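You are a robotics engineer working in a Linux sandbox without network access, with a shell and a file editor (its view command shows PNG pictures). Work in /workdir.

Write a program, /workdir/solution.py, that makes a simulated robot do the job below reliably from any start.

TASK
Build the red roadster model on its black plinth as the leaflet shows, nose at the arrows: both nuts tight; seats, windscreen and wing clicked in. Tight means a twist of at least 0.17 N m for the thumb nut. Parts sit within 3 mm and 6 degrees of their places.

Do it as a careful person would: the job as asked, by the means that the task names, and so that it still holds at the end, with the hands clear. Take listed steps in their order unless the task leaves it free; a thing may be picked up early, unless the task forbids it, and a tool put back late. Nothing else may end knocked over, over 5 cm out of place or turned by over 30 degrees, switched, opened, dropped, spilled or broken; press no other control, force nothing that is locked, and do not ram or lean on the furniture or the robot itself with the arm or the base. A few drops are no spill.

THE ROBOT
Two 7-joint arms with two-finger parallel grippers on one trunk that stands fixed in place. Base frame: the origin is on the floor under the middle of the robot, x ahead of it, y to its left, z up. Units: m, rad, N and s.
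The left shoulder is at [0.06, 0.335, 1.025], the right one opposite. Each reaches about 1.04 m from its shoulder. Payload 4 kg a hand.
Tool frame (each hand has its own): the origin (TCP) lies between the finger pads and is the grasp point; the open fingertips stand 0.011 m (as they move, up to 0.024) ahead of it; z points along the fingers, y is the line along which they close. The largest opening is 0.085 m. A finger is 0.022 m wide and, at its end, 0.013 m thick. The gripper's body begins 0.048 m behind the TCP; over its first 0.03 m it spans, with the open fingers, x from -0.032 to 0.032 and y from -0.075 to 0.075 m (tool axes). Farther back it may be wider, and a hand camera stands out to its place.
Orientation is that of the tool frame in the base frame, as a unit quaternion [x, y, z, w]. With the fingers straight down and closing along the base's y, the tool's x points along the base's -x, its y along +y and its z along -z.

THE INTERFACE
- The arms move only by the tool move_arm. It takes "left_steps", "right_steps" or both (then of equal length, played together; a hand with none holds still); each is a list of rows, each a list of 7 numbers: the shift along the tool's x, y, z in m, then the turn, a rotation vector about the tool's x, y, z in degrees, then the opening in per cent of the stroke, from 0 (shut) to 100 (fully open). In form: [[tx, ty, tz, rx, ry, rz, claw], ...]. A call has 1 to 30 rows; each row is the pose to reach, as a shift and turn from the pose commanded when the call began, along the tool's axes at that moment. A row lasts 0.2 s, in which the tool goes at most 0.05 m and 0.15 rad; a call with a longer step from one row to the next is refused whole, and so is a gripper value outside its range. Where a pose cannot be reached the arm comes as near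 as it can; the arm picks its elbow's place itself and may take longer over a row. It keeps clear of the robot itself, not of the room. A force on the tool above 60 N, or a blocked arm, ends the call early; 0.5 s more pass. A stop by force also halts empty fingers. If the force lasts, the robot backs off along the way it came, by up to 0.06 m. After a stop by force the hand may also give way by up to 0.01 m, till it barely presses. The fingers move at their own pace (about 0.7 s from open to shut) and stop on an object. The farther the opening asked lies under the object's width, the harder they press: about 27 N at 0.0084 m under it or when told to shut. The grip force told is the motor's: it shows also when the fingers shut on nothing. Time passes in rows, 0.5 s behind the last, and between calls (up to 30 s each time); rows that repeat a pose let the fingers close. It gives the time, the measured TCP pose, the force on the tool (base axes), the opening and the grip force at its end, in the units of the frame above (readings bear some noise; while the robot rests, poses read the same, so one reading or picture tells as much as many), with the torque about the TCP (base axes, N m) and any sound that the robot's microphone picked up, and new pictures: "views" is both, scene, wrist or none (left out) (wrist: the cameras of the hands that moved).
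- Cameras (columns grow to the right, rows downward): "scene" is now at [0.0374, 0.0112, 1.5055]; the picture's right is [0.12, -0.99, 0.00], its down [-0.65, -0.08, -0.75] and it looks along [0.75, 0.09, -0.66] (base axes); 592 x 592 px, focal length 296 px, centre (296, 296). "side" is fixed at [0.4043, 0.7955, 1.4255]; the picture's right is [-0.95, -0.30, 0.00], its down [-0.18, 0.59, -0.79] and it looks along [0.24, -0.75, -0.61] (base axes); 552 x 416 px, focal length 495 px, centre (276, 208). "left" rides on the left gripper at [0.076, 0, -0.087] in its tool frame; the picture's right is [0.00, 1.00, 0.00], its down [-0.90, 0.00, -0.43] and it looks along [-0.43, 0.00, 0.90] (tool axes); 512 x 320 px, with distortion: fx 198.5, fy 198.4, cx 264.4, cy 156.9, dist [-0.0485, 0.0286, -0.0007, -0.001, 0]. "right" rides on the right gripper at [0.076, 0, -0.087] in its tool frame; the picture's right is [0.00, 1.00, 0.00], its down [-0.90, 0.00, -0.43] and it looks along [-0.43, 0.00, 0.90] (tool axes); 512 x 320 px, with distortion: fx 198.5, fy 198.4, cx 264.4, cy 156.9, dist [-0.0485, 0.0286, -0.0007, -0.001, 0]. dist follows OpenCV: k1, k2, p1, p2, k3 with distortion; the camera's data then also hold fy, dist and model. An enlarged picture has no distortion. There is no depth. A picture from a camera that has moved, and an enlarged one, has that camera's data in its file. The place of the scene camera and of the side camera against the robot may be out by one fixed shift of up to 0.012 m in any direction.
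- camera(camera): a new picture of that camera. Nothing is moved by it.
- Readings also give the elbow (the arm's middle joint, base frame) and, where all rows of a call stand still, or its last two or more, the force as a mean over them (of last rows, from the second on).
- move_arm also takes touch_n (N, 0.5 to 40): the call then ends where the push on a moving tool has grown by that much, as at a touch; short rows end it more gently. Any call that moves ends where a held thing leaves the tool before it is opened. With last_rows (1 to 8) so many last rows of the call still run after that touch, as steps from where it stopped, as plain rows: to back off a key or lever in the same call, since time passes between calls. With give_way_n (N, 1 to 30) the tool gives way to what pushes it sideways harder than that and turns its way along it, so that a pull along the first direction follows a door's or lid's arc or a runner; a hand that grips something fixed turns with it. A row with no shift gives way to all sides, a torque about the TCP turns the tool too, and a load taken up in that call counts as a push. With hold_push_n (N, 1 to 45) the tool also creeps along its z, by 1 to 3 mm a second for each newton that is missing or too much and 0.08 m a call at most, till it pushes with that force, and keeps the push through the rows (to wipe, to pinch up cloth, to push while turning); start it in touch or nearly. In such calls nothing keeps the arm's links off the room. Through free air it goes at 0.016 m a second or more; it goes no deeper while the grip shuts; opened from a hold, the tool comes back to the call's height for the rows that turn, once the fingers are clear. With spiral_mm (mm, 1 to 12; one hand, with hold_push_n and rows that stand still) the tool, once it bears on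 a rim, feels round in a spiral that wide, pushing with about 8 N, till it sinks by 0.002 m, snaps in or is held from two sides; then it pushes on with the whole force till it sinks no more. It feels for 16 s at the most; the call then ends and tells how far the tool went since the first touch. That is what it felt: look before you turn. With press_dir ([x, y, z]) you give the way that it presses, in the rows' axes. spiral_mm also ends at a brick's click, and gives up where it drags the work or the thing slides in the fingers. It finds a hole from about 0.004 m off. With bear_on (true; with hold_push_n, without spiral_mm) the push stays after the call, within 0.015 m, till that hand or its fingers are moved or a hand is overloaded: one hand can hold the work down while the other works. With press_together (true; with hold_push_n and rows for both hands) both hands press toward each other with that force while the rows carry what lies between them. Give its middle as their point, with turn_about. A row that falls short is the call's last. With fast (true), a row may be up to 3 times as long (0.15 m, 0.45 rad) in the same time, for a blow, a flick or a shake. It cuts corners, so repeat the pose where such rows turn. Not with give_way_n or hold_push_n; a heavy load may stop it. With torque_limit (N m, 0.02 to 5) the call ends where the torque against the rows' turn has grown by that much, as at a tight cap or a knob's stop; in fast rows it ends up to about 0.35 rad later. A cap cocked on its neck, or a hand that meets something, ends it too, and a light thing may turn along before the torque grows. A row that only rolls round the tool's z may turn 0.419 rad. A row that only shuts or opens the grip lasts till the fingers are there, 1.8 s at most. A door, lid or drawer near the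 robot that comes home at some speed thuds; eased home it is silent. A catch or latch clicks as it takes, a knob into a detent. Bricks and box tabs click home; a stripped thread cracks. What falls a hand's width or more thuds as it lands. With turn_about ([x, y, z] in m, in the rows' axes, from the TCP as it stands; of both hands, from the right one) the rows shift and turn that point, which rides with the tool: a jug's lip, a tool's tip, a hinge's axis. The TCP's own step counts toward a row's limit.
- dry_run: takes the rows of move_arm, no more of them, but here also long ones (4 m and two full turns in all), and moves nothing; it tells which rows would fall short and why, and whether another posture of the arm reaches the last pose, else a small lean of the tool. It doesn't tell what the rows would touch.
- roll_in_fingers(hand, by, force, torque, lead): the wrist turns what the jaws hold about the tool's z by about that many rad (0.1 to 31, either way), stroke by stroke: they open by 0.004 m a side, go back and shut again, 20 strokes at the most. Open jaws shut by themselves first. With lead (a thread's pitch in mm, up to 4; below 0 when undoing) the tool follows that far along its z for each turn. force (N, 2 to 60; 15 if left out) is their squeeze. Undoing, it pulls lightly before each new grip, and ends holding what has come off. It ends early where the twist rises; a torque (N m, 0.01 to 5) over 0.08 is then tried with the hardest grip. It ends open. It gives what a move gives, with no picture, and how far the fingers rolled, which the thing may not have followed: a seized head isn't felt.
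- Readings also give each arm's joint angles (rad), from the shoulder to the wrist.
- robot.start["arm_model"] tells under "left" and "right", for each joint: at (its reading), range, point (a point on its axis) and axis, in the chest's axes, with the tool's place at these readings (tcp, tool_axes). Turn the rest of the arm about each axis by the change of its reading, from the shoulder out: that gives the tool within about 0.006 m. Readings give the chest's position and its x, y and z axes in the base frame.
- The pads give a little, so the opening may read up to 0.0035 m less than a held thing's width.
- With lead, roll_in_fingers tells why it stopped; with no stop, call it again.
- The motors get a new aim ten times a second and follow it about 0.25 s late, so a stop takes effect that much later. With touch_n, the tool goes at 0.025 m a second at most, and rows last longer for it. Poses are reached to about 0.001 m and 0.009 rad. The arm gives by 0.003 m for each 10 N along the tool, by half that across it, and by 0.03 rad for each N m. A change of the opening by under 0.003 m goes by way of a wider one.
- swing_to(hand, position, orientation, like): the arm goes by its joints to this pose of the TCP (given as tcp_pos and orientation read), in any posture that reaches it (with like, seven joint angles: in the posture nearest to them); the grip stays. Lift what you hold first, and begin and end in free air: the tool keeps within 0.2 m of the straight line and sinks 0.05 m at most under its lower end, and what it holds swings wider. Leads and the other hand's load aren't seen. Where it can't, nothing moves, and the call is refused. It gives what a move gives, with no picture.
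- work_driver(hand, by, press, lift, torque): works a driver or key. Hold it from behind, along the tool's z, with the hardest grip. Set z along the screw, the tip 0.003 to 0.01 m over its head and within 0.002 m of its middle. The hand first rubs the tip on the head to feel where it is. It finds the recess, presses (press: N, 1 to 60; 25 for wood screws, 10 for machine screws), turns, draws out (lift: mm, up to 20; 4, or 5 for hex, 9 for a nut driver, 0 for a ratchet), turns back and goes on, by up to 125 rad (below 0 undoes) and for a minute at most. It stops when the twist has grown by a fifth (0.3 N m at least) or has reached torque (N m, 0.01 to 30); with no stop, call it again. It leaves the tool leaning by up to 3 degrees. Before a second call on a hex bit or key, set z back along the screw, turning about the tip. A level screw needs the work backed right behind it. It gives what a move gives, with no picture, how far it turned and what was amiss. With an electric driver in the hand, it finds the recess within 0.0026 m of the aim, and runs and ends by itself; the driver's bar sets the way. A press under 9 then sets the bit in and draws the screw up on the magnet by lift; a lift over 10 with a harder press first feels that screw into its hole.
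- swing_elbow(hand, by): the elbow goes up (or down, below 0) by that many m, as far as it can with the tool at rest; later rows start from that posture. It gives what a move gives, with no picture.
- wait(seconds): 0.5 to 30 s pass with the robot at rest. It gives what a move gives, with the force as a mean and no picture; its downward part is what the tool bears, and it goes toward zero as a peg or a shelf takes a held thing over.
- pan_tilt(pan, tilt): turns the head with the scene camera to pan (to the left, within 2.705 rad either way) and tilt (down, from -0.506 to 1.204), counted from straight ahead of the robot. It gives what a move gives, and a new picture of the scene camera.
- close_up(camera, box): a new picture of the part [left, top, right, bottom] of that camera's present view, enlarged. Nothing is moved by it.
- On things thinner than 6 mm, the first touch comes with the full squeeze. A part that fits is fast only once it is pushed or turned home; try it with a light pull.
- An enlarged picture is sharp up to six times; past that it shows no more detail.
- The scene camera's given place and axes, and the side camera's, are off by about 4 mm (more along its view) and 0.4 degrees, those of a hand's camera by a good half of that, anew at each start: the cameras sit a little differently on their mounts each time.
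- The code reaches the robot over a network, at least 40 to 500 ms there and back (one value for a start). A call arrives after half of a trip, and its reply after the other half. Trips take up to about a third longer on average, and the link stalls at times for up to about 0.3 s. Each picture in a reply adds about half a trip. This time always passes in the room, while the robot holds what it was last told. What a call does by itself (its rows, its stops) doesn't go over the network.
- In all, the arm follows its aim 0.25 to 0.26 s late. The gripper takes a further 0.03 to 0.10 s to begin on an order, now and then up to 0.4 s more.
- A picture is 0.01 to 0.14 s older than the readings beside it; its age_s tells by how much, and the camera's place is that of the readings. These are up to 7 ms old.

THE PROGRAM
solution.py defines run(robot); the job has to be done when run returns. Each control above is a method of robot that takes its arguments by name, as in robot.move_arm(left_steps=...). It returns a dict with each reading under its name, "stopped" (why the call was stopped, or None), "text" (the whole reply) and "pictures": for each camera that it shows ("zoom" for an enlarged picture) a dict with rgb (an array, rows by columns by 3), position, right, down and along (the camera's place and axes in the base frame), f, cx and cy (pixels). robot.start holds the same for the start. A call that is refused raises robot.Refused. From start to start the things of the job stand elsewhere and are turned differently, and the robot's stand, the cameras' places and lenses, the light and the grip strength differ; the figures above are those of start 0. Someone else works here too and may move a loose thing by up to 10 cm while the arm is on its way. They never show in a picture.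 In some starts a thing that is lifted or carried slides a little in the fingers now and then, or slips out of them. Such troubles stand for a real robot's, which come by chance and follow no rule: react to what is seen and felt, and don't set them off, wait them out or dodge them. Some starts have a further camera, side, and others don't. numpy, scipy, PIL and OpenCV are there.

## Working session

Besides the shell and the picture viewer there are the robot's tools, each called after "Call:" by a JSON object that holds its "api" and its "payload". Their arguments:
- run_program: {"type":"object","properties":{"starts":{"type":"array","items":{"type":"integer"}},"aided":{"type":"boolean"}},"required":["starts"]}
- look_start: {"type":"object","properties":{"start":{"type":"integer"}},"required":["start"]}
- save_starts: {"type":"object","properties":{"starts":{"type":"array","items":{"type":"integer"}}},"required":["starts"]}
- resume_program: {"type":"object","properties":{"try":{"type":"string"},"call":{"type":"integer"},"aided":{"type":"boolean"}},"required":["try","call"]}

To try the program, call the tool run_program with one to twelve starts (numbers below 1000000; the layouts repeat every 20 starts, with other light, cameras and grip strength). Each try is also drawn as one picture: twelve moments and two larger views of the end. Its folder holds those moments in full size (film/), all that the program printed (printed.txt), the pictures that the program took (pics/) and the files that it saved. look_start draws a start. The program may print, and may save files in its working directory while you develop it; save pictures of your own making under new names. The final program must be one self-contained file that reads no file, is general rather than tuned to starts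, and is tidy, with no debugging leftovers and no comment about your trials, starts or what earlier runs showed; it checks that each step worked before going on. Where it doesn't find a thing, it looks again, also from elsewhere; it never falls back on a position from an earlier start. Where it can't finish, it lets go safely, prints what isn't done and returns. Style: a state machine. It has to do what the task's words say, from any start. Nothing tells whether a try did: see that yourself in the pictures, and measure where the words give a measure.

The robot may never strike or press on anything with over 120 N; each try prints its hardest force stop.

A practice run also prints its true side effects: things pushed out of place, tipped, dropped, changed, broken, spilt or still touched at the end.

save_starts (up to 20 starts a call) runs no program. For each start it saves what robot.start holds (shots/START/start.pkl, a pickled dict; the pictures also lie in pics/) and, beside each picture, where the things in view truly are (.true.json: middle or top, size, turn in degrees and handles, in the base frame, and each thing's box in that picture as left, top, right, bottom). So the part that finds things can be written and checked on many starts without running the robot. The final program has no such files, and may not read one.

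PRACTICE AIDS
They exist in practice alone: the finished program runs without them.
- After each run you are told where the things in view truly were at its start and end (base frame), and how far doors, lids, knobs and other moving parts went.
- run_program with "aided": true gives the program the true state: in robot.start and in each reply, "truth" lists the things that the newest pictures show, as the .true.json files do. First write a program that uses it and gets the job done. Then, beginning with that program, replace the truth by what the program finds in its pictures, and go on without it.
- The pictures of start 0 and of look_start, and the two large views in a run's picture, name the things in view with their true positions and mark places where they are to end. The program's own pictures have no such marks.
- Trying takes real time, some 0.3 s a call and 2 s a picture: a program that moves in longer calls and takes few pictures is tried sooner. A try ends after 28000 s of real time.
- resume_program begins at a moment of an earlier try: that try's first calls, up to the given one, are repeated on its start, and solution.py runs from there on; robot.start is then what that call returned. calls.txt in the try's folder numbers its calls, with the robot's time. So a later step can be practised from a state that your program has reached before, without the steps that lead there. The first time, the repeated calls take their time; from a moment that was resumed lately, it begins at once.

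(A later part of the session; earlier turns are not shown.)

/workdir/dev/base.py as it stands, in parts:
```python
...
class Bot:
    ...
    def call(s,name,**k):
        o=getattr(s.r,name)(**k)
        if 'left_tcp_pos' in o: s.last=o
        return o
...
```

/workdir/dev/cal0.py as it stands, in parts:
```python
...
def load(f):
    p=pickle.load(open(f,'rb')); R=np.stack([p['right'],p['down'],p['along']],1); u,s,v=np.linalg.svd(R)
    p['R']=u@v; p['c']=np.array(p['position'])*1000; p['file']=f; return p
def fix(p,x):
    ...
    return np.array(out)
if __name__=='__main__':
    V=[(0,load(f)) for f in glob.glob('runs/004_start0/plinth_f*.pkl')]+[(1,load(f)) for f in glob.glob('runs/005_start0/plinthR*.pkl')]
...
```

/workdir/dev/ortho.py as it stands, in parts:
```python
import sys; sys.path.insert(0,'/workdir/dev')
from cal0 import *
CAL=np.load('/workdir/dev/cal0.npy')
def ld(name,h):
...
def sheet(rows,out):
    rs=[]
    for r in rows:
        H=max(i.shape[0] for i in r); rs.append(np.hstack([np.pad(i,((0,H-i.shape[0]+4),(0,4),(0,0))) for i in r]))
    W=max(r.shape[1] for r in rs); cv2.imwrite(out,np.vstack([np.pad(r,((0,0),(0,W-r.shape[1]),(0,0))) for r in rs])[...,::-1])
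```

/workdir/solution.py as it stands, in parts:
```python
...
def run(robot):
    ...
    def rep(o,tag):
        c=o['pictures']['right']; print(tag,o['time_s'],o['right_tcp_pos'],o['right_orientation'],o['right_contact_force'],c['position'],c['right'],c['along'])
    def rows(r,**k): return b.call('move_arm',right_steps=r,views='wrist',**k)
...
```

View /tmp/m.png

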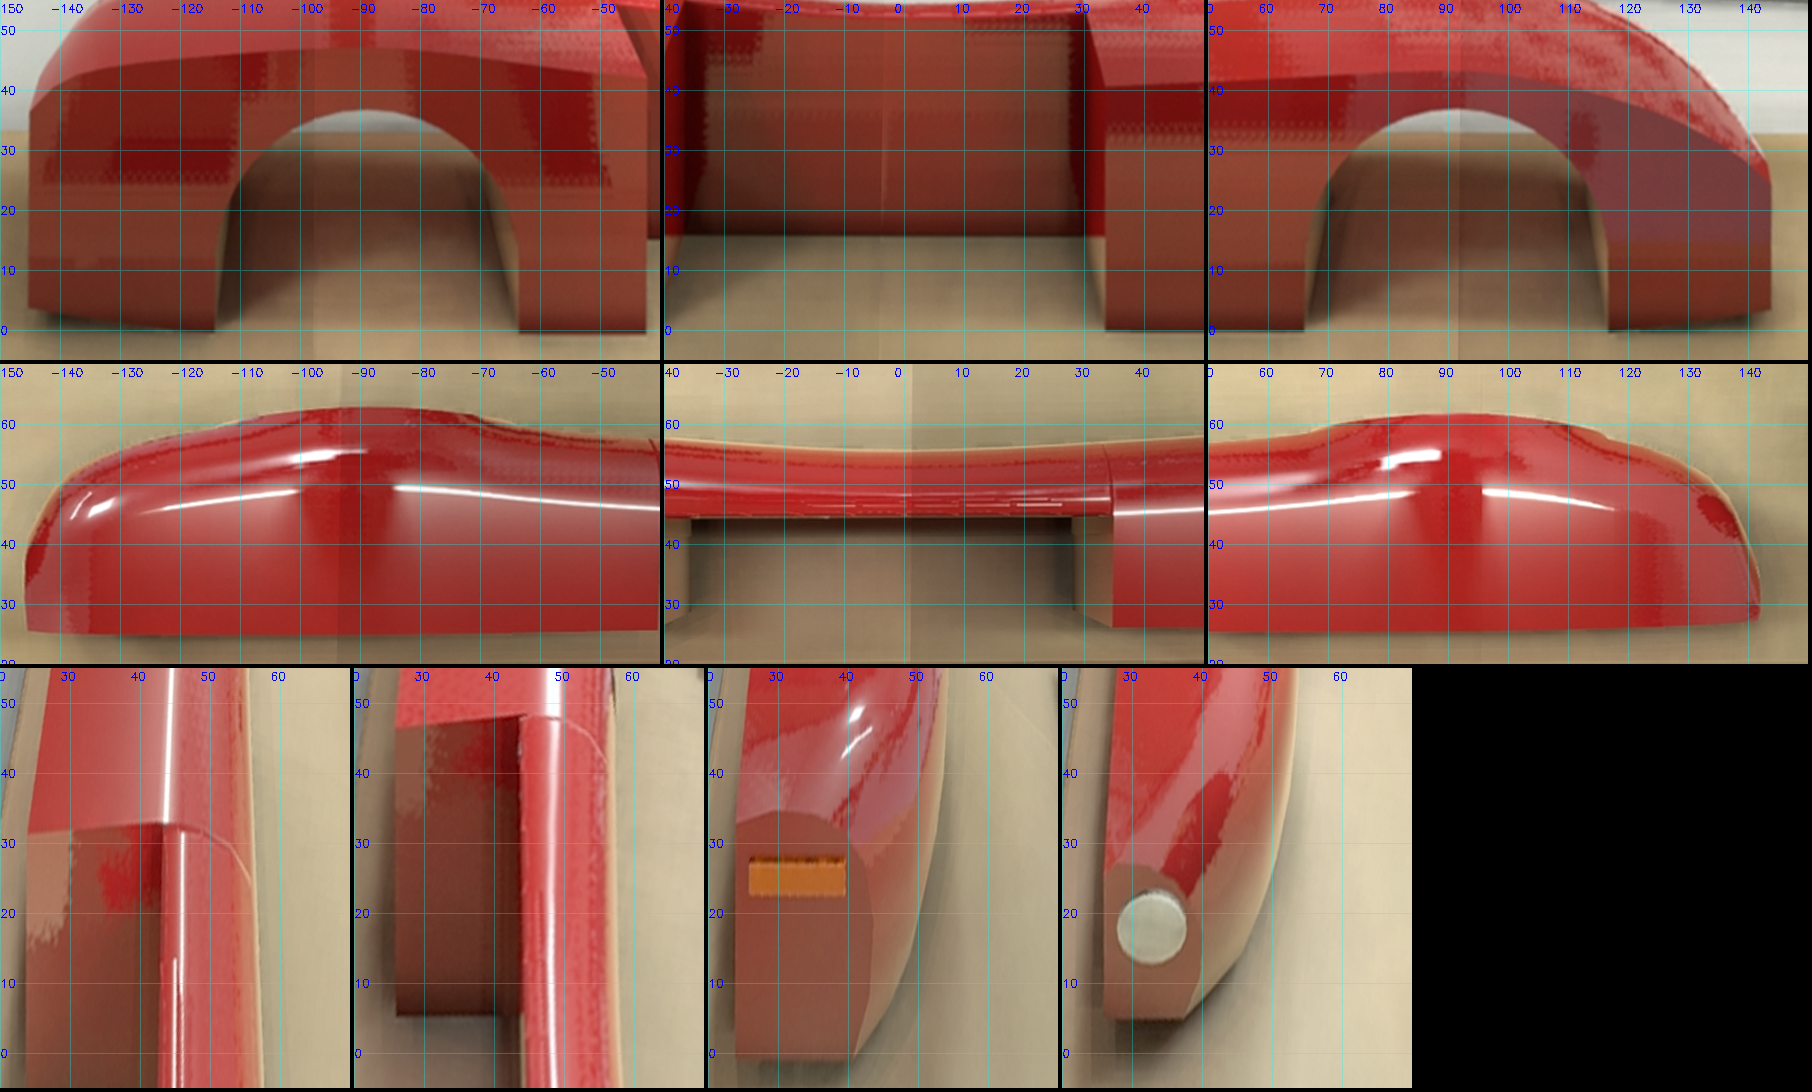

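```bash
mkdir -p /workdir/src; cd /workdir/src; cat > a_geometry.py <<'EOF'
"""Builds the roadster model on its plinth.

Every part is known by its shape alone. The head camera proposes where a part lies, a hand
camera measures it by fitting the shape's edges, and the same fit tells how the part sits in
the fingers, where its place on the car is, and whether it has arrived there.

Lengths are in mm and angles in degrees. A pose is a 4 x 4 matrix. The frame of every part is
that of the car: x to the nose, y to the car's left, z up.
"""
import itertools
from dataclasses import dataclass, field

import cv2
import numpy as np
from scipy.spatial import ConvexHull
from scipy.spatial.transform import Rotation

# ---------------------------------------------------------------------------------------------
# Poses
# ---------------------------------------------------------------------------------------------

UP = np.array([0.0, 0.0, 1.0])


def unit(v):
    v = np.asarray(v, float)
    return v / np.maximum(np.linalg.norm(v, axis=-1, keepdims=True), 1e-12)


def frame(axes, origin):
    pose = np.eye(4)
    pose[:3, :3], pose[:3, 3] = axes, origin
    return pose


def shift(x=0.0, y=0.0, z=0.0):
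    return frame(np.eye(3), (x, y, z))


def turn(x=0.0, y=0.0, z=0.0):
    """The turn by a rotation vector."""
    return frame(cv2.Rodrigues(np.radians([x, y, z]))[0], (0, 0, 0))


def step(six):
    """The pose that shifts by six[:3] and turns by the rotation vector six[3:]."""
    return shift(*six[:3]) @ turn(*six[3:])


def as_step(pose):
    return np.r_[pose[:3, 3], Rotation.from_matrix(pose[:3, :3]).as_rotvec(degrees=True)]


def inverse(pose):
    return frame(pose[:3, :3].T, -pose[:3, :3].T @ pose[:3, 3])


def carry(pose, points):
    return np.asarray(points, float) @ pose[:3, :3].T + pose[:3, 3]


def apart(a, b, at=(0, 0, 0)):
    """How far two poses of a thing differ: mm at its point `at`, and degrees."""
    return (float(np.linalg.norm(carry(a, at) - carry(b, at))),
            float(np.linalg.norm(as_step(inverse(a) @ b)[3:])))


def heading(v):
    return float(np.degrees(np.arctan2(v[1], v[0])))


# ---------------------------------------------------------------------------------------------
# Shapes
# ---------------------------------------------------------------------------------------------

RED, DARK, GREY, ORANGE, BROWN, CHROME = range(6)


class Solid:
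    """A convex body: the hull of some points, grown all round by a radius."""

    def __init__(self, points, colour, radius=0.0, creases=True):
        self.points, self.colour, self.radius = np.array(points, float), colour, radius
        self.creases = creases

    def hull(self):
        """The bounding planes, and the edges as (corner, corner, normal, normal)."""
        hull = ConvexHull(self.points)
        normals, edges = hull.equations[:, :3], []
        for face, (corners, neighbours) in enumerate(zip(hull.simplices, hull.neighbors)):
            for k, other in enumerate(neighbours):
                if face < other and normals[face] @ normals[other] < 0.99999:
                    edges.append((corners[k - 1], corners[k - 2], normals[face], normals[other]))
        keep = np.unique(hull.equations.round(4), axis=0, return_index=True)[1]
        return hull.equations[keep] - [0, 0, 0, self.radius], edges


class Mark:
    """A line drawn on a surface, or the rim of a hole in it."""

    def __init__(self, points, normal=UP):
        self.points, self.normal = np.array(points, float), np.array(normal, float)


def box(x0, x1, y0, y1, z0, z1, colour, radius=0.0):
    spans = [(min(a, b) + radius, max(a, b) - radius) for a, b in ((x0, x1), (y0, y1), (z0, z1))]
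    return Solid(list(itertools.product(*spans)), colour, radius)


def circle(centre, radius, axis=2, n=24):
    angles = np.linspace(0, 2 * np.pi, n + 1)
    points = np.tile(np.array(centre, float), (n + 1, 1))
    points[:, axis - 2] += radius * np.cos(angles)
    points[:, axis - 1] += radius * np.sin(angles)
    return points


def lathe(centre, axis, rings, colour, n=24):
    """A turned body; rings are (place along the axis, radius)."""
    return Solid(np.vstack([circle(centre + at * np.eye(3)[axis], radius, axis, n)[1:]
                            for at, radius in rings]), colour)


def tube(path, radius, colour):
    core = 0.01 * np.array([(1, 1, 1), (1, -1, -1), (-1, 1, -1), (-1, -1, 1)])
    return [Solid(np.vstack([a + core, b + core]), colour, radius, creases=False)
            for a, b in zip(path, path[1:])]


def loft(sections, colour):
    return [Solid(np.vstack(pair), colour) for pair in zip(sections, sections[1:])]


def outline(x0, x1, y0, y1, z0, z1=None):
    z1 = z0 if z1 is None else z1
    return Mark([(x0, y0, z0), (x1, y0, z1), (x1, y1, z1), (x0, y1, z0), (x0, y0, z0)])


class Shape:
    """Solids and marks, with points sampled along every edge that can show in a picture."""

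    def __init__(self, solids, marks=(), spacing=1.5):
        self.solids, self.marks = solids, marks
        hulls = [solid.hull() for solid in solids]
        self.planes = np.vstack([planes for planes, _ in hulls])
        self.starts = np.cumsum([0] + [len(planes) for planes, _ in hulls[:-1]])
        lines, first = [], 0
        for solid, (_, edges) in zip(solids, hulls):
            lines += [(first + i, first + j, *n1, *n2, solid.radius, solid.colour,
                       solid.creases and n1 @ n2 < 0.8) for i, j, n1, n2 in edges]
            first += len(solid.points)
        self.corners = np.vstack([solid.points for solid in solids])
        for mark in marks:
            lines += [(first + i, first + i + 1, *mark.normal, *mark.normal, 0, CHROME, True)
                      for i in range(len(mark.points) - 1)]
            first += len(mark.points)
        points = np.vstack([self.corners] + [mark.points for mark in marks])
        lines = np.array(lines, float)
        ends = lines[:, :2].astype(int)
        lengths = np.linalg.norm(points[ends[:, 1]] - points[ends[:, 0]], axis=1)
        counts = np.where(lengths < 0.3, 0, np.ceil(lengths / spacing)).astype(int)
        share = np.concatenate([(np.arange(n) + 0.5) / max(n, 1) for n in counts])[:, None]
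        lines, ends = np.repeat(lines, counts, 0), np.repeat(ends, counts, 0)
        at = points[ends[:, 0]] * (1 - share) + points[ends[:, 1]] * share
        n1, n2, radius = lines[:, 2:5], lines[:, 5:8], lines[:, 8:9]
        bare = (np.all(n1 == n2, axis=1) | (np.minimum(self.gap(at + (radius + 0.4) * n1),
                                                       self.gap(at + (radius + 0.4) * n2)) > 0.1))
        self.ends, self.share, self.at = ends[bare], share[bare], at[bare]
        self.tangent = unit(points[self.ends[:, 1]] - points[self.ends[:, 0]])
        self.n1, self.n2, self.radius = n1[bare], n2[bare], radius[bare]
        self.colour, self.crease = lines[bare, 9].astype(int), lines[bare, 10] > 0
        self.centre = (self.corners.min(0) + self.corners.max(0)) / 2
        self.size = np.ptp(self.corners, axis=0)

    def gap(self, points):
        """About how far each point is from the shape; below zero inside it."""
        heights = points @ self.planes[:, :3].T + self.planes[:, 3]
        return np.maximum.reduceat(heights, self.starts, axis=1).min(axis=1)

    def hides(self, points, eye):
        """Whether the shape lies between each point and the eye."""
        rays = eye - points
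        height = points @ self.planes[:, :3].T + self.planes[:, 3]
        slope = rays @ self.planes[:, :3].T
        slope[np.abs(slope) < 1e-9] = 1e-9
        cross = -height / slope
        enter = np.maximum.reduceat(np.where(slope < 0, cross, 0.0), self.starts, axis=1)
        leave = np.minimum.reduceat(np.where(slope > 0, cross, 1.0), self.starts, axis=1)
        return (enter < leave).any(axis=1)

    def edges_seen(self, eye, screens=()):
        """The edge points that an eye sees; screens are (shape, pose) in this shape's frame."""
        sight = unit(eye - self.at)
        facing1, facing2 = (self.n1 * sight).sum(1), (self.n2 * sight).sum(1)
        rim = facing1 * facing2 < 0
        index = np.flatnonzero(rim | (self.crease & (np.minimum(facing1, facing2) > 0.12)))
        rim, sight, tangent = rim[index], sight[index], self.tangent[index]
        mean = unit(self.n1[index] + self.n2[index])
        across = np.cross(tangent, sight)
        long_enough = np.linalg.norm(across, axis=1) > 0.25
        across = unit(across) * np.sign((across * mean).sum(1, keepdims=True))
        outward = np.where(rim[:, None], across, mean)
        points = self.at[index] + self.radius[index] * outward
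        probes = points + outward * (0.3 + 0.5 * self.radius[index]) + 0.3 * sight
        seen = long_enough & ~self.hides(probes, eye)
        for shape, pose in screens:
            back = inverse(pose)
            seen[seen] = ~shape.hides(carry(back, probes[seen]), carry(back, eye))
        weight = np.where(rim, 1.0, 0.6 / (1 + 3 * self.radius[index, 0]))
        return Edges(index[seen], points[seen], tangent[seen], outward[seen], rim[seen],
                     weight[seen])


@dataclass
class Edges:
    index: np.ndarray
    points: np.ndarray
    tangent: np.ndarray
    outward: np.ndarray
    rim: np.ndarray
    weight: np.ndarray

    def pick(self, which):
        return Edges(*(values[which] for values in vars(self).values()))
EOF
cat > c_vision.py <<'EOF'


# ---------------------------------------------------------------------------------------------
# Pictures
# ---------------------------------------------------------------------------------------------

def camera_pose(picture):
    """The pose that the robot gives for a picture's camera: x right, y down, z ahead."""
    u, _, vt = np.linalg.svd(np.stack([picture[k] for k in ("right", "down", "along")], axis=1))
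    return frame(u @ vt, 1000 * np.asarray(picture["position"], float))


def sample(image, uv):
    flat = uv.reshape(-1, 2).astype(np.float32)
    padded = np.vstack([flat, np.zeros((-len(flat) % 1000, 2), np.float32)]).reshape(-1, 1000, 2)
    values = cv2.remap(image, padded, None, cv2.INTER_LINEAR, borderMode=cv2.BORDER_CONSTANT)
    return values.reshape(padded.size // 2, -1)[:len(flat)].reshape(*uv.shape[:-1], -1)


class View:
    """An enlarged picture. `mount` is how its camera truly sits against the given pose."""

    def __init__(self, picture, mount, screens=()):
        self.rgb, self.given = picture["rgb"], camera_pose(picture)
        self.pose, self.screens = self.given @ mount, list(screens)
        self.f, self.centre = picture["f"], np.array([picture["cx"], picture["cy"]]) - 0.5
        self.limits = np.array(self.rgb.shape[1::-1]) - 1
        tones = cv2.GaussianBlur(np.log(self.rgb.astype(np.float32) + 25), (0, 0), 0.9)
        light = tones.mean(axis=2, keepdims=True)
        tones = light + 2 * (tones - light)
        self.slopes = [cv2.Sobel(tones, -1, dx, 1 - dx, scale=0.125) for dx in (1, 0)]
        self.grain = float(np.median(np.linalg.norm(self.slopes[0], axis=2)))

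    def pixels(self, local):
        """Where points given in the camera's frame show."""
        return local[..., :2] / np.maximum(local[..., 2:], 1.0) * self.f + self.centre

    def project(self, points):
        return self.pixels(carry(inverse(self.pose), points))

    def on_level(self, uv, height):
        """The points at a given height that show at some pixels."""
        uv = np.asarray(uv, float)
        rays = np.concatenate([(uv - self.centre) / self.f, np.ones_like(uv[..., :1])], axis=-1)
        rays, eye = rays @ self.pose[:3, :3].T, self.pose[:3, 3]
        return eye + rays * (height - eye[2]) / np.minimum(rays[..., 2:], -1e-6)

    def shows(self, uv, margin=3):
        return np.all((uv >= margin) & (uv <= self.limits - margin), axis=-1)

    def edges(self, shape, pose, camera=None):
        """The edge points in this picture of a shape at a pose."""
        back, camera = inverse(pose), self.pose if camera is None else camera
        edges = shape.edges_seen(carry(back, camera[:3, 3]),
                                 [(other, back @ place) for other, place in self.screens])
        return edges.pick(self.shows(self.pixels(carry(inverse(camera) @ pose, edges.points))))

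    def trace(self, edges, to_camera):
        """The pixels of edge points, the directions across them, and the pixels to a mm."""
        local = carry(to_camera, edges.points)
        uv = self.pixels(local)
        along = unit(self.pixels(carry(to_camera, edges.points + 0.1 * edges.tangent)) - uv)
        return uv, along[:, ::-1] * [1, -1], self.f / local[:, 2]

    def strength(self, uv, across):
        """How strongly the picture changes across a direction, and not along it."""
        dx, dy = (sample(slope, uv) for slope in self.slopes)
        nx, ny = across[..., :1], across[..., 1:]
        return np.maximum(np.linalg.norm(dx * nx + dy * ny, axis=-1)
                          - np.linalg.norm(dx * ny - dy * nx, axis=-1), 0)

    def clarity(self, strength):
        """An edge's strength as a figure from 0 to 1."""
        return strength ** 2 / (strength ** 2 + (0.035 + 1.5 * self.grain) ** 2)

    def edges_near(self, uv, across, reach):
        """For each point, the offsets (px) and clarities of the best edges on a line across."""
        offsets = np.arange(-np.ceil(reach) - 1, np.ceil(reach) + 1.1, 0.5)
        line = uv[:, None] + offsets[:, None] * across[:, None]
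        aside = 1.5 * across[:, None, ::-1] * [1, -1]
        level = np.mean([self.strength(line + k * aside, across[:, None]) for k in (-1, 1)], axis=0)
        before, here, after = level[:, :-4], level[:, 2:-2], level[:, 4:]
        peak = (here >= level[:, 1:-3]) & (here > level[:, 3:-1])
        finer = np.clip(0.5 * (after - before) / np.maximum(2 * here - before - after, 1e-9), -1, 1)
        best = np.argsort(-np.where(peak, here, 0), axis=1)[:, :5]
        return (np.take_along_axis(offsets[2:-2] + finer, best, 1),
                np.take_along_axis(np.where(peak, self.clarity(here), 0), best, 1))


@dataclass
class Fit:
    pose: np.ndarray
    score: float
    count: int
    doubt: np.ndarray


def align(shape, views, arrange, spread, reach, origin=None):
    """Finds the figures x that lay the shape's edges on those of the pictures.

    arrange(x, view) gives the poses of the shape and of the camera; x is expected within
    `spread` of `origin`, and edges within `reach` mm of where they show for x = 0. Returns x,
    the share of edge points that are met, their number, and how unsure each figure is.
    """
    spread = np.asarray(spread, float)
    x = np.zeros(len(spread))
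    origin = x.copy() if origin is None else origin

    def to_camera(x, view):
        pose, camera = arrange(x, view)
        return inverse(camera) @ pose

    information, score, count = np.diag(spread ** -2.0), 0.0, 0
    for wide in (reach, max(reach / 2.5, 0.8), 0.8):
        rows = []
        for view in views:
            edges = view.edges(shape, *arrange(x, view))
            if len(edges.index) < 3:
                continue
            uv, across, scale = view.trace(edges, to_camera(x, view))
            offsets, clarity = view.edges_near(uv, across, max(wide * np.median(scale), 3))
            rates = [((view.pixels(carry(to_camera(x + 0.01 * e, view), edges.points)) - uv)
                      * across).sum(1) / 0.01 for e in np.eye(len(x))]
            rows.append((offsets, clarity, np.stack(rates, 1), scale, edges.weight))
        if not rows:
            return x, 0.0, 0, spread
        offsets, clarity, rates, scale, weight = (np.concatenate(column) for column in zip(*rows))
        noise = np.hypot(0.15 * scale, 0.5)[:, None]
        change = np.zeros(len(x))
        for blur in np.geomspace(wide / 1.6, wide / 5, 8):
            misses = offsets - (rates @ change)[:, None]
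            belief = clarity * np.exp(-0.5 * (misses / np.hypot(blur * scale, 0.5)[:, None]) ** 2)
            belief /= belief.sum(1, keepdims=True) + 0.15
            belief *= 0.1 * weight[:, None] / noise ** 2
            information = (rates.T * belief.sum(1)) @ rates + np.diag(spread ** -2.0)
            change = np.linalg.solve(information, rates.T @ (belief * offsets).sum(1)
                                     + (origin - x) / spread ** 2)
        x = x + change
        misses = offsets - (rates @ change)[:, None]
        met = (clarity * np.exp(-0.5 * (misses / (2 * noise)) ** 2)).max(axis=1)
        score, count = float(np.average(met, weights=weight)), len(met)
    return x, score, count, np.sqrt(np.diag(np.linalg.inv(information)))
EOF
cat > b_parts.tpl <<'EOF'


# ---------------------------------------------------------------------------------------------
# The kit
# ---------------------------------------------------------------------------------------------

def plinth_shape():
    length, width, stud, collar, collar_top = $158, $72, $68, $10.5, $5
    shank, thread, top = $2.6, $2.9, $70
    base, tip, middle, half = $130, $154, $57.3, $10
    solids = [box(-length, length, -width, width, -12, 0, DARK, 0.8)]
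    for x in (-stud, stud):
        solids += [lathe((x, 0, 0), 2, [(0, collar), (collar_top, collar)], DARK),
                   lathe((x, 0, 0), 2, [(collar_top, shank), (56, shank)], CHROME),
                   lathe((x, 0, 0), 2, [(56, thread), (top - 1.5, thread), (top, 1.7)], CHROME)]
    arrows = [Mark([(base, y - half, 0), (tip, y, 0), (base, y + half, 0), (base, y - half, 0)])
              for y in (-middle, middle)]
    return Shape(solids, arrows, spacing=2.0)


def pin(x, y, z0, z1, radius):
    return lathe((x, y, 0), 2, [(z0, radius), (z1 - 1.5, radius), (z1, radius - 1.3)], CHROME, 12)


def rib(x0, x1, y0, y1, top):
    return Solid(np.vstack([box(x0, x1, y0, y1, 4, top - 1.2, GREY).points,
                            box(x0 + 1.2, x1 - 1.2, y0 + 1.2, y1 - 1.2, 4, top, GREY).points]), GREY)


def pan_shape():
    strip, sill, block, nose, deck, seat = $27.3, $53, $21.7, $26.8, $24, $24
    fork_in, fork_out, fork_top, hole = $22.5, $27.3, $27, $3.4
    solids = [box($-141.5, $141.5, -strip, strip, 0, 4, GREY, 0.4),
              box($-61, $62, -sill, sill, 0, 4, GREY, 0.4),
              box($36, $79, -block, block, 4, deck, GREY, 0.8),
              box($-76, $-44, -block, block, 4, deck, GREY, 0.8),
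              box($115, $141, -nose, nose, 4, deck, DARK, 0.8),
              box($-141.5, $-102, -nose, nose, 4, deck, DARK, 0.8),
              pin($122, 0, deck, 31, 3), pin($-109, 0, deck, 31, 3),
              rib($-24, $12, -2.2, 2.2, $9)]
    for side in (1, -1):
        solids += [pin($50, side * $44, 4, $12, 3), pin($-51, side * $44, 4, $12, 3),
                   pin($27, side * $32, 4, $11, 2.4),
                   rib($-28, $-11, side * seat - 4.2, side * seat + 4.2, $9)]
        for axle in ($91.3, $-88.5):
            y0, y1 = side * fork_in, side * fork_out
            solids += [box(axle - 7.6, axle + 7.6, y0, y1, 4, $14, GREY)]
            solids += [Solid([(axle + way * dx, y, z) for y in (y0, y1) for dx, z in
                              ((2.7, 12), (2.7, fork_top - 4), (5, fork_top), (7.6, fork_top),
                               (7.6, 12))], GREY) for way in (1, -1)]
    return Shape(solids, [Mark(circle((x, 0, deck), hole)) for x in ($67.5, $-67.5)], spacing=2.0)


def wheels_shape():
    inner, outer, tyre, bevel, sleeve, grip = $47, $61, $21, $2.5, $22, $5.5
    solids = [lathe((0, 0, 0), 1, [(-inner, 2.3), (inner, 2.3)], CHROME, 16),
              lathe((0, 0, 0), 1, [(-sleeve, grip - 2), (3 - sleeve, grip), (sleeve - 3, grip),
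                                   (sleeve, grip - 2)], DARK, 16)]
    for side in (1, -1):
        rings = [(inner, tyre - bevel), (inner + 2, tyre), (outer - 2, tyre), (outer, tyre - bevel)]
        solids.append(lathe((0, 0, 0), 1, [(side * y, r) for y, r in rings], DARK, 40))
    return Shape(solids)


def dashboard_shape():
    half, width, top, slot, gap = $6.7, $44, $42, $20, $2.2
    x, y, z = $-12.5, $22.5, $29
    solids = [box(-half, half, -width, width, 0, top, DARK, 1.2)]
    solids += tube(circle((x, y, z), $8.4, 0, 12), 1.3, ORANGE)
    return Shape(solids, [outline(-gap, gap, -slot, slot, top),
                          Mark(circle((-half, 0, $34.5), 3.2, 0, 12), (-1, 0, 0))])


def console_shape():
    half, width, high = $24.3, $5.3, $20
    profile = [(-half, 0), (half, 0), (half, high), ($15, high), (-half, $14.5)]
    x, z = $4.5, $23
    return Shape([Solid([(x, y, z) for x, z in profile for y in (-width, width)], DARK),
                  *tube([(x, 0, z - 0.1), (x, 0, z)], 2.2, CHROME)], spacing=1.0)


def seat_shape():
    width, back, head = $13.7, $13.7, $7.5
    return Shape([box($-16.5, $17.5, -width, width, 0, $10, ORANGE, 1.8),
                  box($-17, $-6.5, -back, back, 8, $41, ORANGE, 2.5),
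                  box($-17, $-8.5, -head, head, 39, $51, ORANGE, 2.3)], spacing=1.0)


def panel(profile, width, crown):
    """A curved body panel from (x, height of its sides)."""
    return loft([[(x, -width, 0), (x, width, 0)]
                 + [(x, k * width, z + crown * (1 - k * k)) for k in (-1, -0.5, 0, 0.5, 1)]
                 for x, z in profile], RED)


def bonnet_shape():
    profile = [($-54, $20), (-25, $21.5), (0, $22.7), (12, $22), (24, $19.5), (35, $16),
               (45, $10.5), ($54, $4)]
    x, radius, top = $-23, $12.5, $28.5
    return Shape(panel(profile, $27, $1.3) + [lathe((x, 0, 0), 2, [(15, radius), (top, radius)], RED)],
                 [Mark(circle((x, 0, top), $3.3))])


def deck_shape():
    profile = [($-51, $16), (-47, $20), (-42, $22.5), (-25, $25), (0, $26.3), (12, $26),
               (30, $24), ($51, $21.5)]
    x, radius, top = $25.5, $12.5, $28.5
    hoop_x, hoop_y, hoop_z, hoop_r, slot = $45, $20, $22.8, $2.8, $2.8
    marks = [Mark(circle((x, 0, top), $3.3)), outline($-41.5, $-25.5, -slot, slot, $24, $26.2)]
    marks += [Mark(circle((hoop_x, y, hoop_z), hoop_r, n=16)) for y in (-hoop_y, hoop_y)]
    return Shape(panel(profile, $27, $1.3) + [lathe((x, 0, 0), 2, [(15, radius), (top, radius)], RED)],
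                 marks)


def nut_shape():
    radius, top = $11.8, $10.5
    return Shape([lathe((0, 0, 0), 2, [(0, radius), (top, radius)], GREY, 32)],
                 [Mark(circle((0, 0, top), $3.2))], spacing=1.0)


def flank_shape(side):
    """side is 1 for the left flank and -1 for the right one."""
    inner, door, rear, front, arch, arch_z = 27.5, $45.5, $-42.3, $34, $25.3, $11.5
    axles = ($-89, $91.3)
    # x, underside, inner top, top, outermost y
    table = np.array([($-145.3, $3.5, $36, $38, $46), (-141, $2.5, $40.3, $42, $52),
                      (-133, $1.3, $43.3, $45, $56.5), (-115, 0, $45.5, $47.5, $60),
                      (-100, 0, $46.7, $48.5, $63), (-89, 0, $47.2, $49, $63.5),
                      (-75, 0, $46, $48, $62.5), (-63, 0, $44.7, $46.5, $60),
                      (-42, 0, $42.2, $44, $58), (-20, 0, 40, $41.5, $57), (0, 0, 40, $40.5, $56.5),
                      (18, 0, 40, $41, $57), (34, 0, $40.7, $42.5, $58), (66, 0, $42.2, $44, $59.5),
                      (80, 0, $43, $45, $62), (91, 0, $43.3, $45.5, $62.5),
                      (104, 0, $41.8, $44, $61.5), (117, 0, $38.5, $40.5, $58),
                      (128, $1, $34.3, $36, $55), (137, $2.2, $29.3, $31, $49),
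                      ($143.8, $3.5, $24, $26, $41)])
    tuck, low, high, ridge, shoulder_y, shoulder_z = $3, $0.35, $0.7, $0.65, $0.9, $0.9

    def section(x, wall, arched):
        under, inner_top, top, outer = (np.interp(x, table[:, 0], column) for column in table.T[1:])
        span, height = outer - inner, top - under
        points = [(outer - tuck, under), (outer, under + low * height), (outer, under + high * height),
                  (inner + shoulder_y * span, under + shoulder_z * height),
                  (inner + ridge * span, top), (wall, inner_top if wall == inner else top), (wall, under)]
        rise = arch_z + np.sqrt(max(arch ** 2 - min((x - a) ** 2 for a in axles), 0)) if arched else 0
        return [(x, side * y, max(z, rise)) for y, z in points]

    stations = table[:, 0]
    runs = [([*stations[:3], axles[0] - arch], inner, False), ([axles[0] + arch, rear], inner, False),
            ([rear, *stations[9:12], front], door, False), ([front, 50, axles[1] - arch], inner, False),
            ([axles[1] + arch, *stations[-3:]], inner, False)]
    runs += [(a - arch * np.cos(np.linspace(0, np.pi, 11)), inner, True) for a in axles]
    return Shape([solid for xs, wall, arched in runs
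                  for solid in loft([section(x, wall, arched) for x in xs], RED)], spacing=2.0)


def windscreen_shape():
    """The origin is under the sill, above the middle of the tab."""
    sill, width, pane = $3.7, $44, $43
    foot_x, foot_z, top_x, top_z = $0, $3.3, $-16.5, $25
    corners = [(x + dx, y, z) for x, z in ((foot_x, foot_z), (top_x, top_z))
               for y in (-pane, pane) for dx in (-0.01, 0.01)]
    return Shape([box(-sill, sill, -width, width, 0, $2.7, DARK, 0.3), Solid(corners, DARK, 1.2),
                  box(-1.7, 1.7, -19.5, 19.5, -9, 0, DARK)])


def wing_shape():
    """The origin is on the top of the blade."""
    chord, span, plate, outer = $10.5, $47.3, $12.5, $49.5
    solids = [box(-chord, chord, -span, span, -$4, 0, DARK, 1.3),
              box(-$7.3, $7.3, -2.3, 2.3, -29, -3, DARK, 0.4)]
    solids += [box(-plate, plate, side * span, side * outer, -$8.5, $3.3, RED, 0.8) for side in (1, -1)]
    return Shape(solids)


def hoop_shape():
    """The origin is in the middle of the top bar."""
    half, bend = $20, $9
    quarter = [(half - bend * (1 - np.sin(a)), -bend * (1 - np.cos(a)))
               for a in np.linspace(0, np.pi / 2, 5)] + [(half, -33)]
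    path = [(0, -y, z) for y, z in quarter[::-1]] + [(0, y, z) for y, z in quarter]
    return Shape(tube(path, $2.1, CHROME), spacing=1.0)


def hoop_stand_shape():
    half, width, top, hole = $8, $30, $10, $20
    return Shape([box(-half, half, -width, width, 0, top, BROWN, 0.5)],
                 [Mark(circle((0, y, top), 2.9, n=16)) for y in (-hole, hole)])
EOF
cat > ../dev/pfit.py <<'EOF'
"""parametric fit of the $-marked numbers in b_parts.tpl"""
import re,sys,glob,pickle,time
sys.path.insert(0,'/workdir/dev')
S='/workdir/src/'
exec(open(S+'a_geometry.py').read()); exec(open(S+'c_vision.py').read())
np.set_printoptions(precision=2,suppress=True,linewidth=170)
tpl=open(S+'b_parts.tpl').read(); pat=re.compile(r'\$(-?[\d.]+)')
Q=[float(m) for m in pat.findall(tpl)]
cnt=itertools.count(); exec(pat.sub(lambda m:f'Q[{next(cnt)}]',tpl))
def writeback(Q):
    c=iter(Q); open(S+'b_parts.tpl','w').write(pat.sub(lambda m:'$'+('%g'%(round(next(c),2)+0.0)),tpl))
RealShape=Shape
def rawpoints(fn):
    global Shape
    Shape=lambda solids,marks=(),spacing=0:(np.vstack([s.points for s in solids]+[m.points for m in marks]),np.mean([s.radius for s in solids]))
    try: return fn()
    finally: Shape=RealShape
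CAL=np.load('/workdir/dev/cal0.npy')
def getviews(pats):
    out=[]
    for pt in pats:
        for f in sorted(glob.glob(f'/workdir/runs/00[45]_start0/{pt}.pkl')):
            p=pickle.load(open(f,'rb')); rd=p['reading']
            h=int(np.linalg.norm(np.array(rd['right_tcp_pos'])-p['position'])<np.linalg.norm(np.array(rd['left_tcp_pos'])-p['position']))
            v=View(p,step(CAL[h])); v.name=f.split('/')[-1][:-4]; v.h=h; out.append(v)
    return out
def draw(view,shape,pose,camera=None,s=1.0,crop=True,im=None):
    camera=view.pose if camera is None else camera
    e=view.edges(shape,pose,camera); uv=view.pixels(carry(inverse(camera)@pose,e.points))
    if im is None: im=cv2.resize(view.rgb,None,fx=s,fy=s,interpolation=cv2.INTER_CUBIC)
    q=(uv+.5)*s-.5
    for p,r in zip(q,e.rim): cv2.circle(im,tuple(int(round(a*16)) for a in p),10,(0,255,0) if r else (0,200,255),-1,cv2.LINE_AA,4)
    if crop and len(q):
        a=np.maximum(q.min(0)-15,0).astype(int); b=(q.max(0)+15).astype(int); im=im[a[1]:b[1],a[0]:b[0]]
    return im
def pack(ims,out,W=1900):
    rows=[[]]; w=0
    for i in ims:
        if w+i.shape[1]>W and rows[-1]: rows.append([]); w=0
        rows[-1].append(i); w+=i.shape[1]+4
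    from ortho import sheet; sheet(rows,out)
def pfit(items,reach=2.0,rounds=3,zsd=0.02,verbose=True,viewsd=0.12):
    """items: list of (fn, views, pose); shared Q"""
    Q0=np.array(Q); rp=[rawpoints(fn) for fn,_,_ in items]; idx=[]; D=[[] for _ in items]
    for i in range(len(Q)):
        Q[i]+=1e-3; d=[rawpoints(fn) for fn,_,_ in items]; Q[i]-=1e-3
        if any(np.abs(a[0]-b[0]).max()>0 for a,b in zip(d,rp)): idx.append(i)
    poses=[p for _,_,p in items]; allv=[v for _,vs,_ in items for v in vs]
    nq=len(idx); n=nq+6*len(items)+3*len(allv); tot=np.zeros(n)
    sd=np.r_[[0.15 if 0<abs(Q0[i])<1 else 2.0 for i in idx],[2,2,zsd,.1,.1,1]*len(items),[viewsd]*3*len(allv)]
    for wide in [reach]*(rounds-2)+[1.0,0.7]:
        rows=[]; vi=0
        for k,(fn,views,_) in enumerate(items):
            sh=fn(); base=rawpoints(fn)[0]; dP=[]
            for i in idx:
                Q[i]+=1e-3; dP.append((rawpoints(fn)[0]-base)/1e-3); Q[i]-=1e-3
            for v in views:
                o=nq+6*len(items)+3*vi; vi+=1; cam=shift(*tot[o:o+3])@v.pose; v.cam=cam
                e=v.edges(sh,poses[k],cam)
                if len(e.index)<3: continue
                T=inverse(cam)@poses[k]; uv,ac,sc=v.trace(e,T); off,cl=v.edges_near(uv,ac,wide*np.median(sc))
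                J=np.zeros((len(uv),n)); en=sh.ends[e.index]; s=sh.share[e.index]
                g=lambda T,P:((v.pixels(carry(T,P))-uv)*ac).sum(1)/.01
                for j,d in enumerate(dP): J[:,j]=g(T,e.points+.01*(d[en[:,0]]*(1-s)+d[en[:,1]]*s))
                for j in range(6): J[:,nq+6*k+j]=g(T@step(.01*np.eye(6)[j]),e.points)
                for j in range(3): J[:,o+j]=g(inverse(shift(*.01*np.eye(3)[j])@cam)@poses[k],e.points)
                rows.append((off,cl,J,sc,e.weight))
        off,cl,J,sc,w=(np.concatenate(c) for c in zip(*rows)); noise=np.hypot(.15*sc,.5)[:,None]; ch=np.zeros(n)
        for blur in np.geomspace(wide/1.6,wide/4,8):
            m=off-(J@ch)[:,None]; b=cl*np.exp(-.5*(m/np.hypot(blur*sc,.5)[:,None])**2); b/=b.sum(1,keepdims=True)+.15; b*=.2*w[:,None]/noise**2
            H=(J.T*b.sum(1))@J+np.diag(sd**-2.); ch=np.linalg.solve(H,J.T@(b*off).sum(1)-tot/sd**2)
        tot+=ch
        for j,i in enumerate(idx): Q[i]+=ch[j]
        for k in range(len(items)): poses[k]=poses[k]@step(ch[nq+6*k:nq+6*k+6])
        m=off-(J@ch)[:,None]; score=np.average((cl*np.exp(-.5*(m/(2*noise))**2)).max(1),weights=w)
    if verbose:
        print('score %.2f'%score,' '.join('%g>%.2f'%(Q0[i],Q[i]) for i in idx))
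        for p in poses: print('   pose',as_step(p),'view shift rms %.2f'%tot[nq+6*len(items):].std())
    return poses
def at(x,y,z): return shift(x,y,z)@turn(z=90.3)
ITEMS={'plinth':[(plinth_shape,['plinth*'],at(597.3,39.6,759.7))],'pan':[(pan_shape,['pan*'],at(743.3,39.7,748))],
'wheels':[(wheels_shape,['wheel*'],at(606.5,394,769))],'dash':[(dashboard_shape,['dash*'],at(732.5,-172.6,748))],
'console':[(console_shape,['console*'],at(629,-211,748))],'seat':[(seat_shape,['seat*'],at(559.3,-185,748))],
'bonnet':[(bonnet_shape,['bonnet*'],at(563.5,289.5,748))],'deck':[(deck_shape,['deck*'],at(656.5,289.3,748))],
'nut':[(nut_shape,['nut*'],at(618,-320,748))],
'flank':[(lambda:flank_shape(1),['fll*'],at(882,207.5,748)),(lambda:flank_shape(-1),['flr*'],at(793,-128,748))],
'screen':[(windscreen_shape,['screen*'],at(732.5,-239,758.5))],'wing':[(wing_shape,['wing*'],at(732.5,-315.8,779.5))],
'hoop':[(hoop_shape,['hoop*'],at(746.5,289.5,783.5))],'stand':[(hoop_stand_shape,['hoop*'],at(746.5,289.5,748))]}
if __name__=='__main__':
    ims=[]
    for name in sys.argv[2:]:
        t=time.time(); it=[(fn,getviews(p),pose) for fn,p,pose in ITEMS[name]]; print(name,end=' ')
        poses=pfit(it,reach=2.5,rounds=5,zsd=2 if name in('plinth','wheels','screen','wing','hoop') else 0.1)
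        for (fn,vs,_),p in zip(it,poses):
            sh=fn(); ims+=[draw(v,sh,p,v.cam,0.8) for v in vs[1::max(2,len(vs)//3)][:3]]
    pack(ims,'/tmp/m.png')
    if sys.argv[1]=='w': writeback(Q)
EOF
cd ..; time python3 dev/pfit.py n console seat nut dash screen wing hoop stand
```

```text
console score 0.92 24.3>24.41 5.3>5.72 20>20.69 15>15.16 14.5>14.88 4.5>4.50 23>23.00
   pose [ 629.09 -210.79  748.16   -0.08   -0.07   90.14] view shift rms 0.26
seat score 0.89 13.7>14.16 13.7>14.12 7.5>7.73 -16.5>-15.99 17.5>18.19 10>10.85 -17>-16.98 -6.5>-6.31 41>41.37 -17>-17.89 -8.5>-9.31 51>52.27
   pose [ 558.96 -185.29  748.22   -0.02   -0.06   90.15] view shift rms 0.22
nut score 0.72 11.8>11.79 10.5>10.66 3.2>3.34
   pose [ 617.98 -320.79  748.22   -0.07    0.02   90.2 ] view shift rms 0.20
dash score 0.86 6.7>6.77 44>44.53 42>42.55 20>20.01 2.2>2.24 -12.5>-12.77 22.5>23.65 29>32.80 8.4>9.03 34.5>35.40
   pose [ 732.36 -172.95  748.26   -0.01   -0.06   90.13] view shift rms 0.27
screen score 0.62 3.7>3.07 44>44.13 43>39.35 0>0.33 3.3>3.60 -16.5>-19.48 25>24.22 2.7>1.00
   pose [ 732.61 -238.15  758.86    0.02    0.     90.3 ] view shift rms 0.06
wing score 0.83 10.5>10.65 47.3>47.93 12.5>12.41 49.5>48.85 4>3.49 7.3>3.36 7.3>3.50 8.5>7.76 3.3>3.67
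   pose [ 733.11 -315.54  778.08    0.03    0.05   90.08] view shift rms 0.16
hoop score 0.72 20>19.92 9>8.05
   pose [746.19 289.7  783.8    0.01   0.    89.98] view shift rms 0.07
stand score 0.76 8>7.79 30>29.59 10>11.94 20>19.81
   pose [746.27 289.38 747.77  -0.01  -0.02  90.26] view shift rms 0.12
real	0m12.490s
user	0m12.515s
sys	0m0.987s
```

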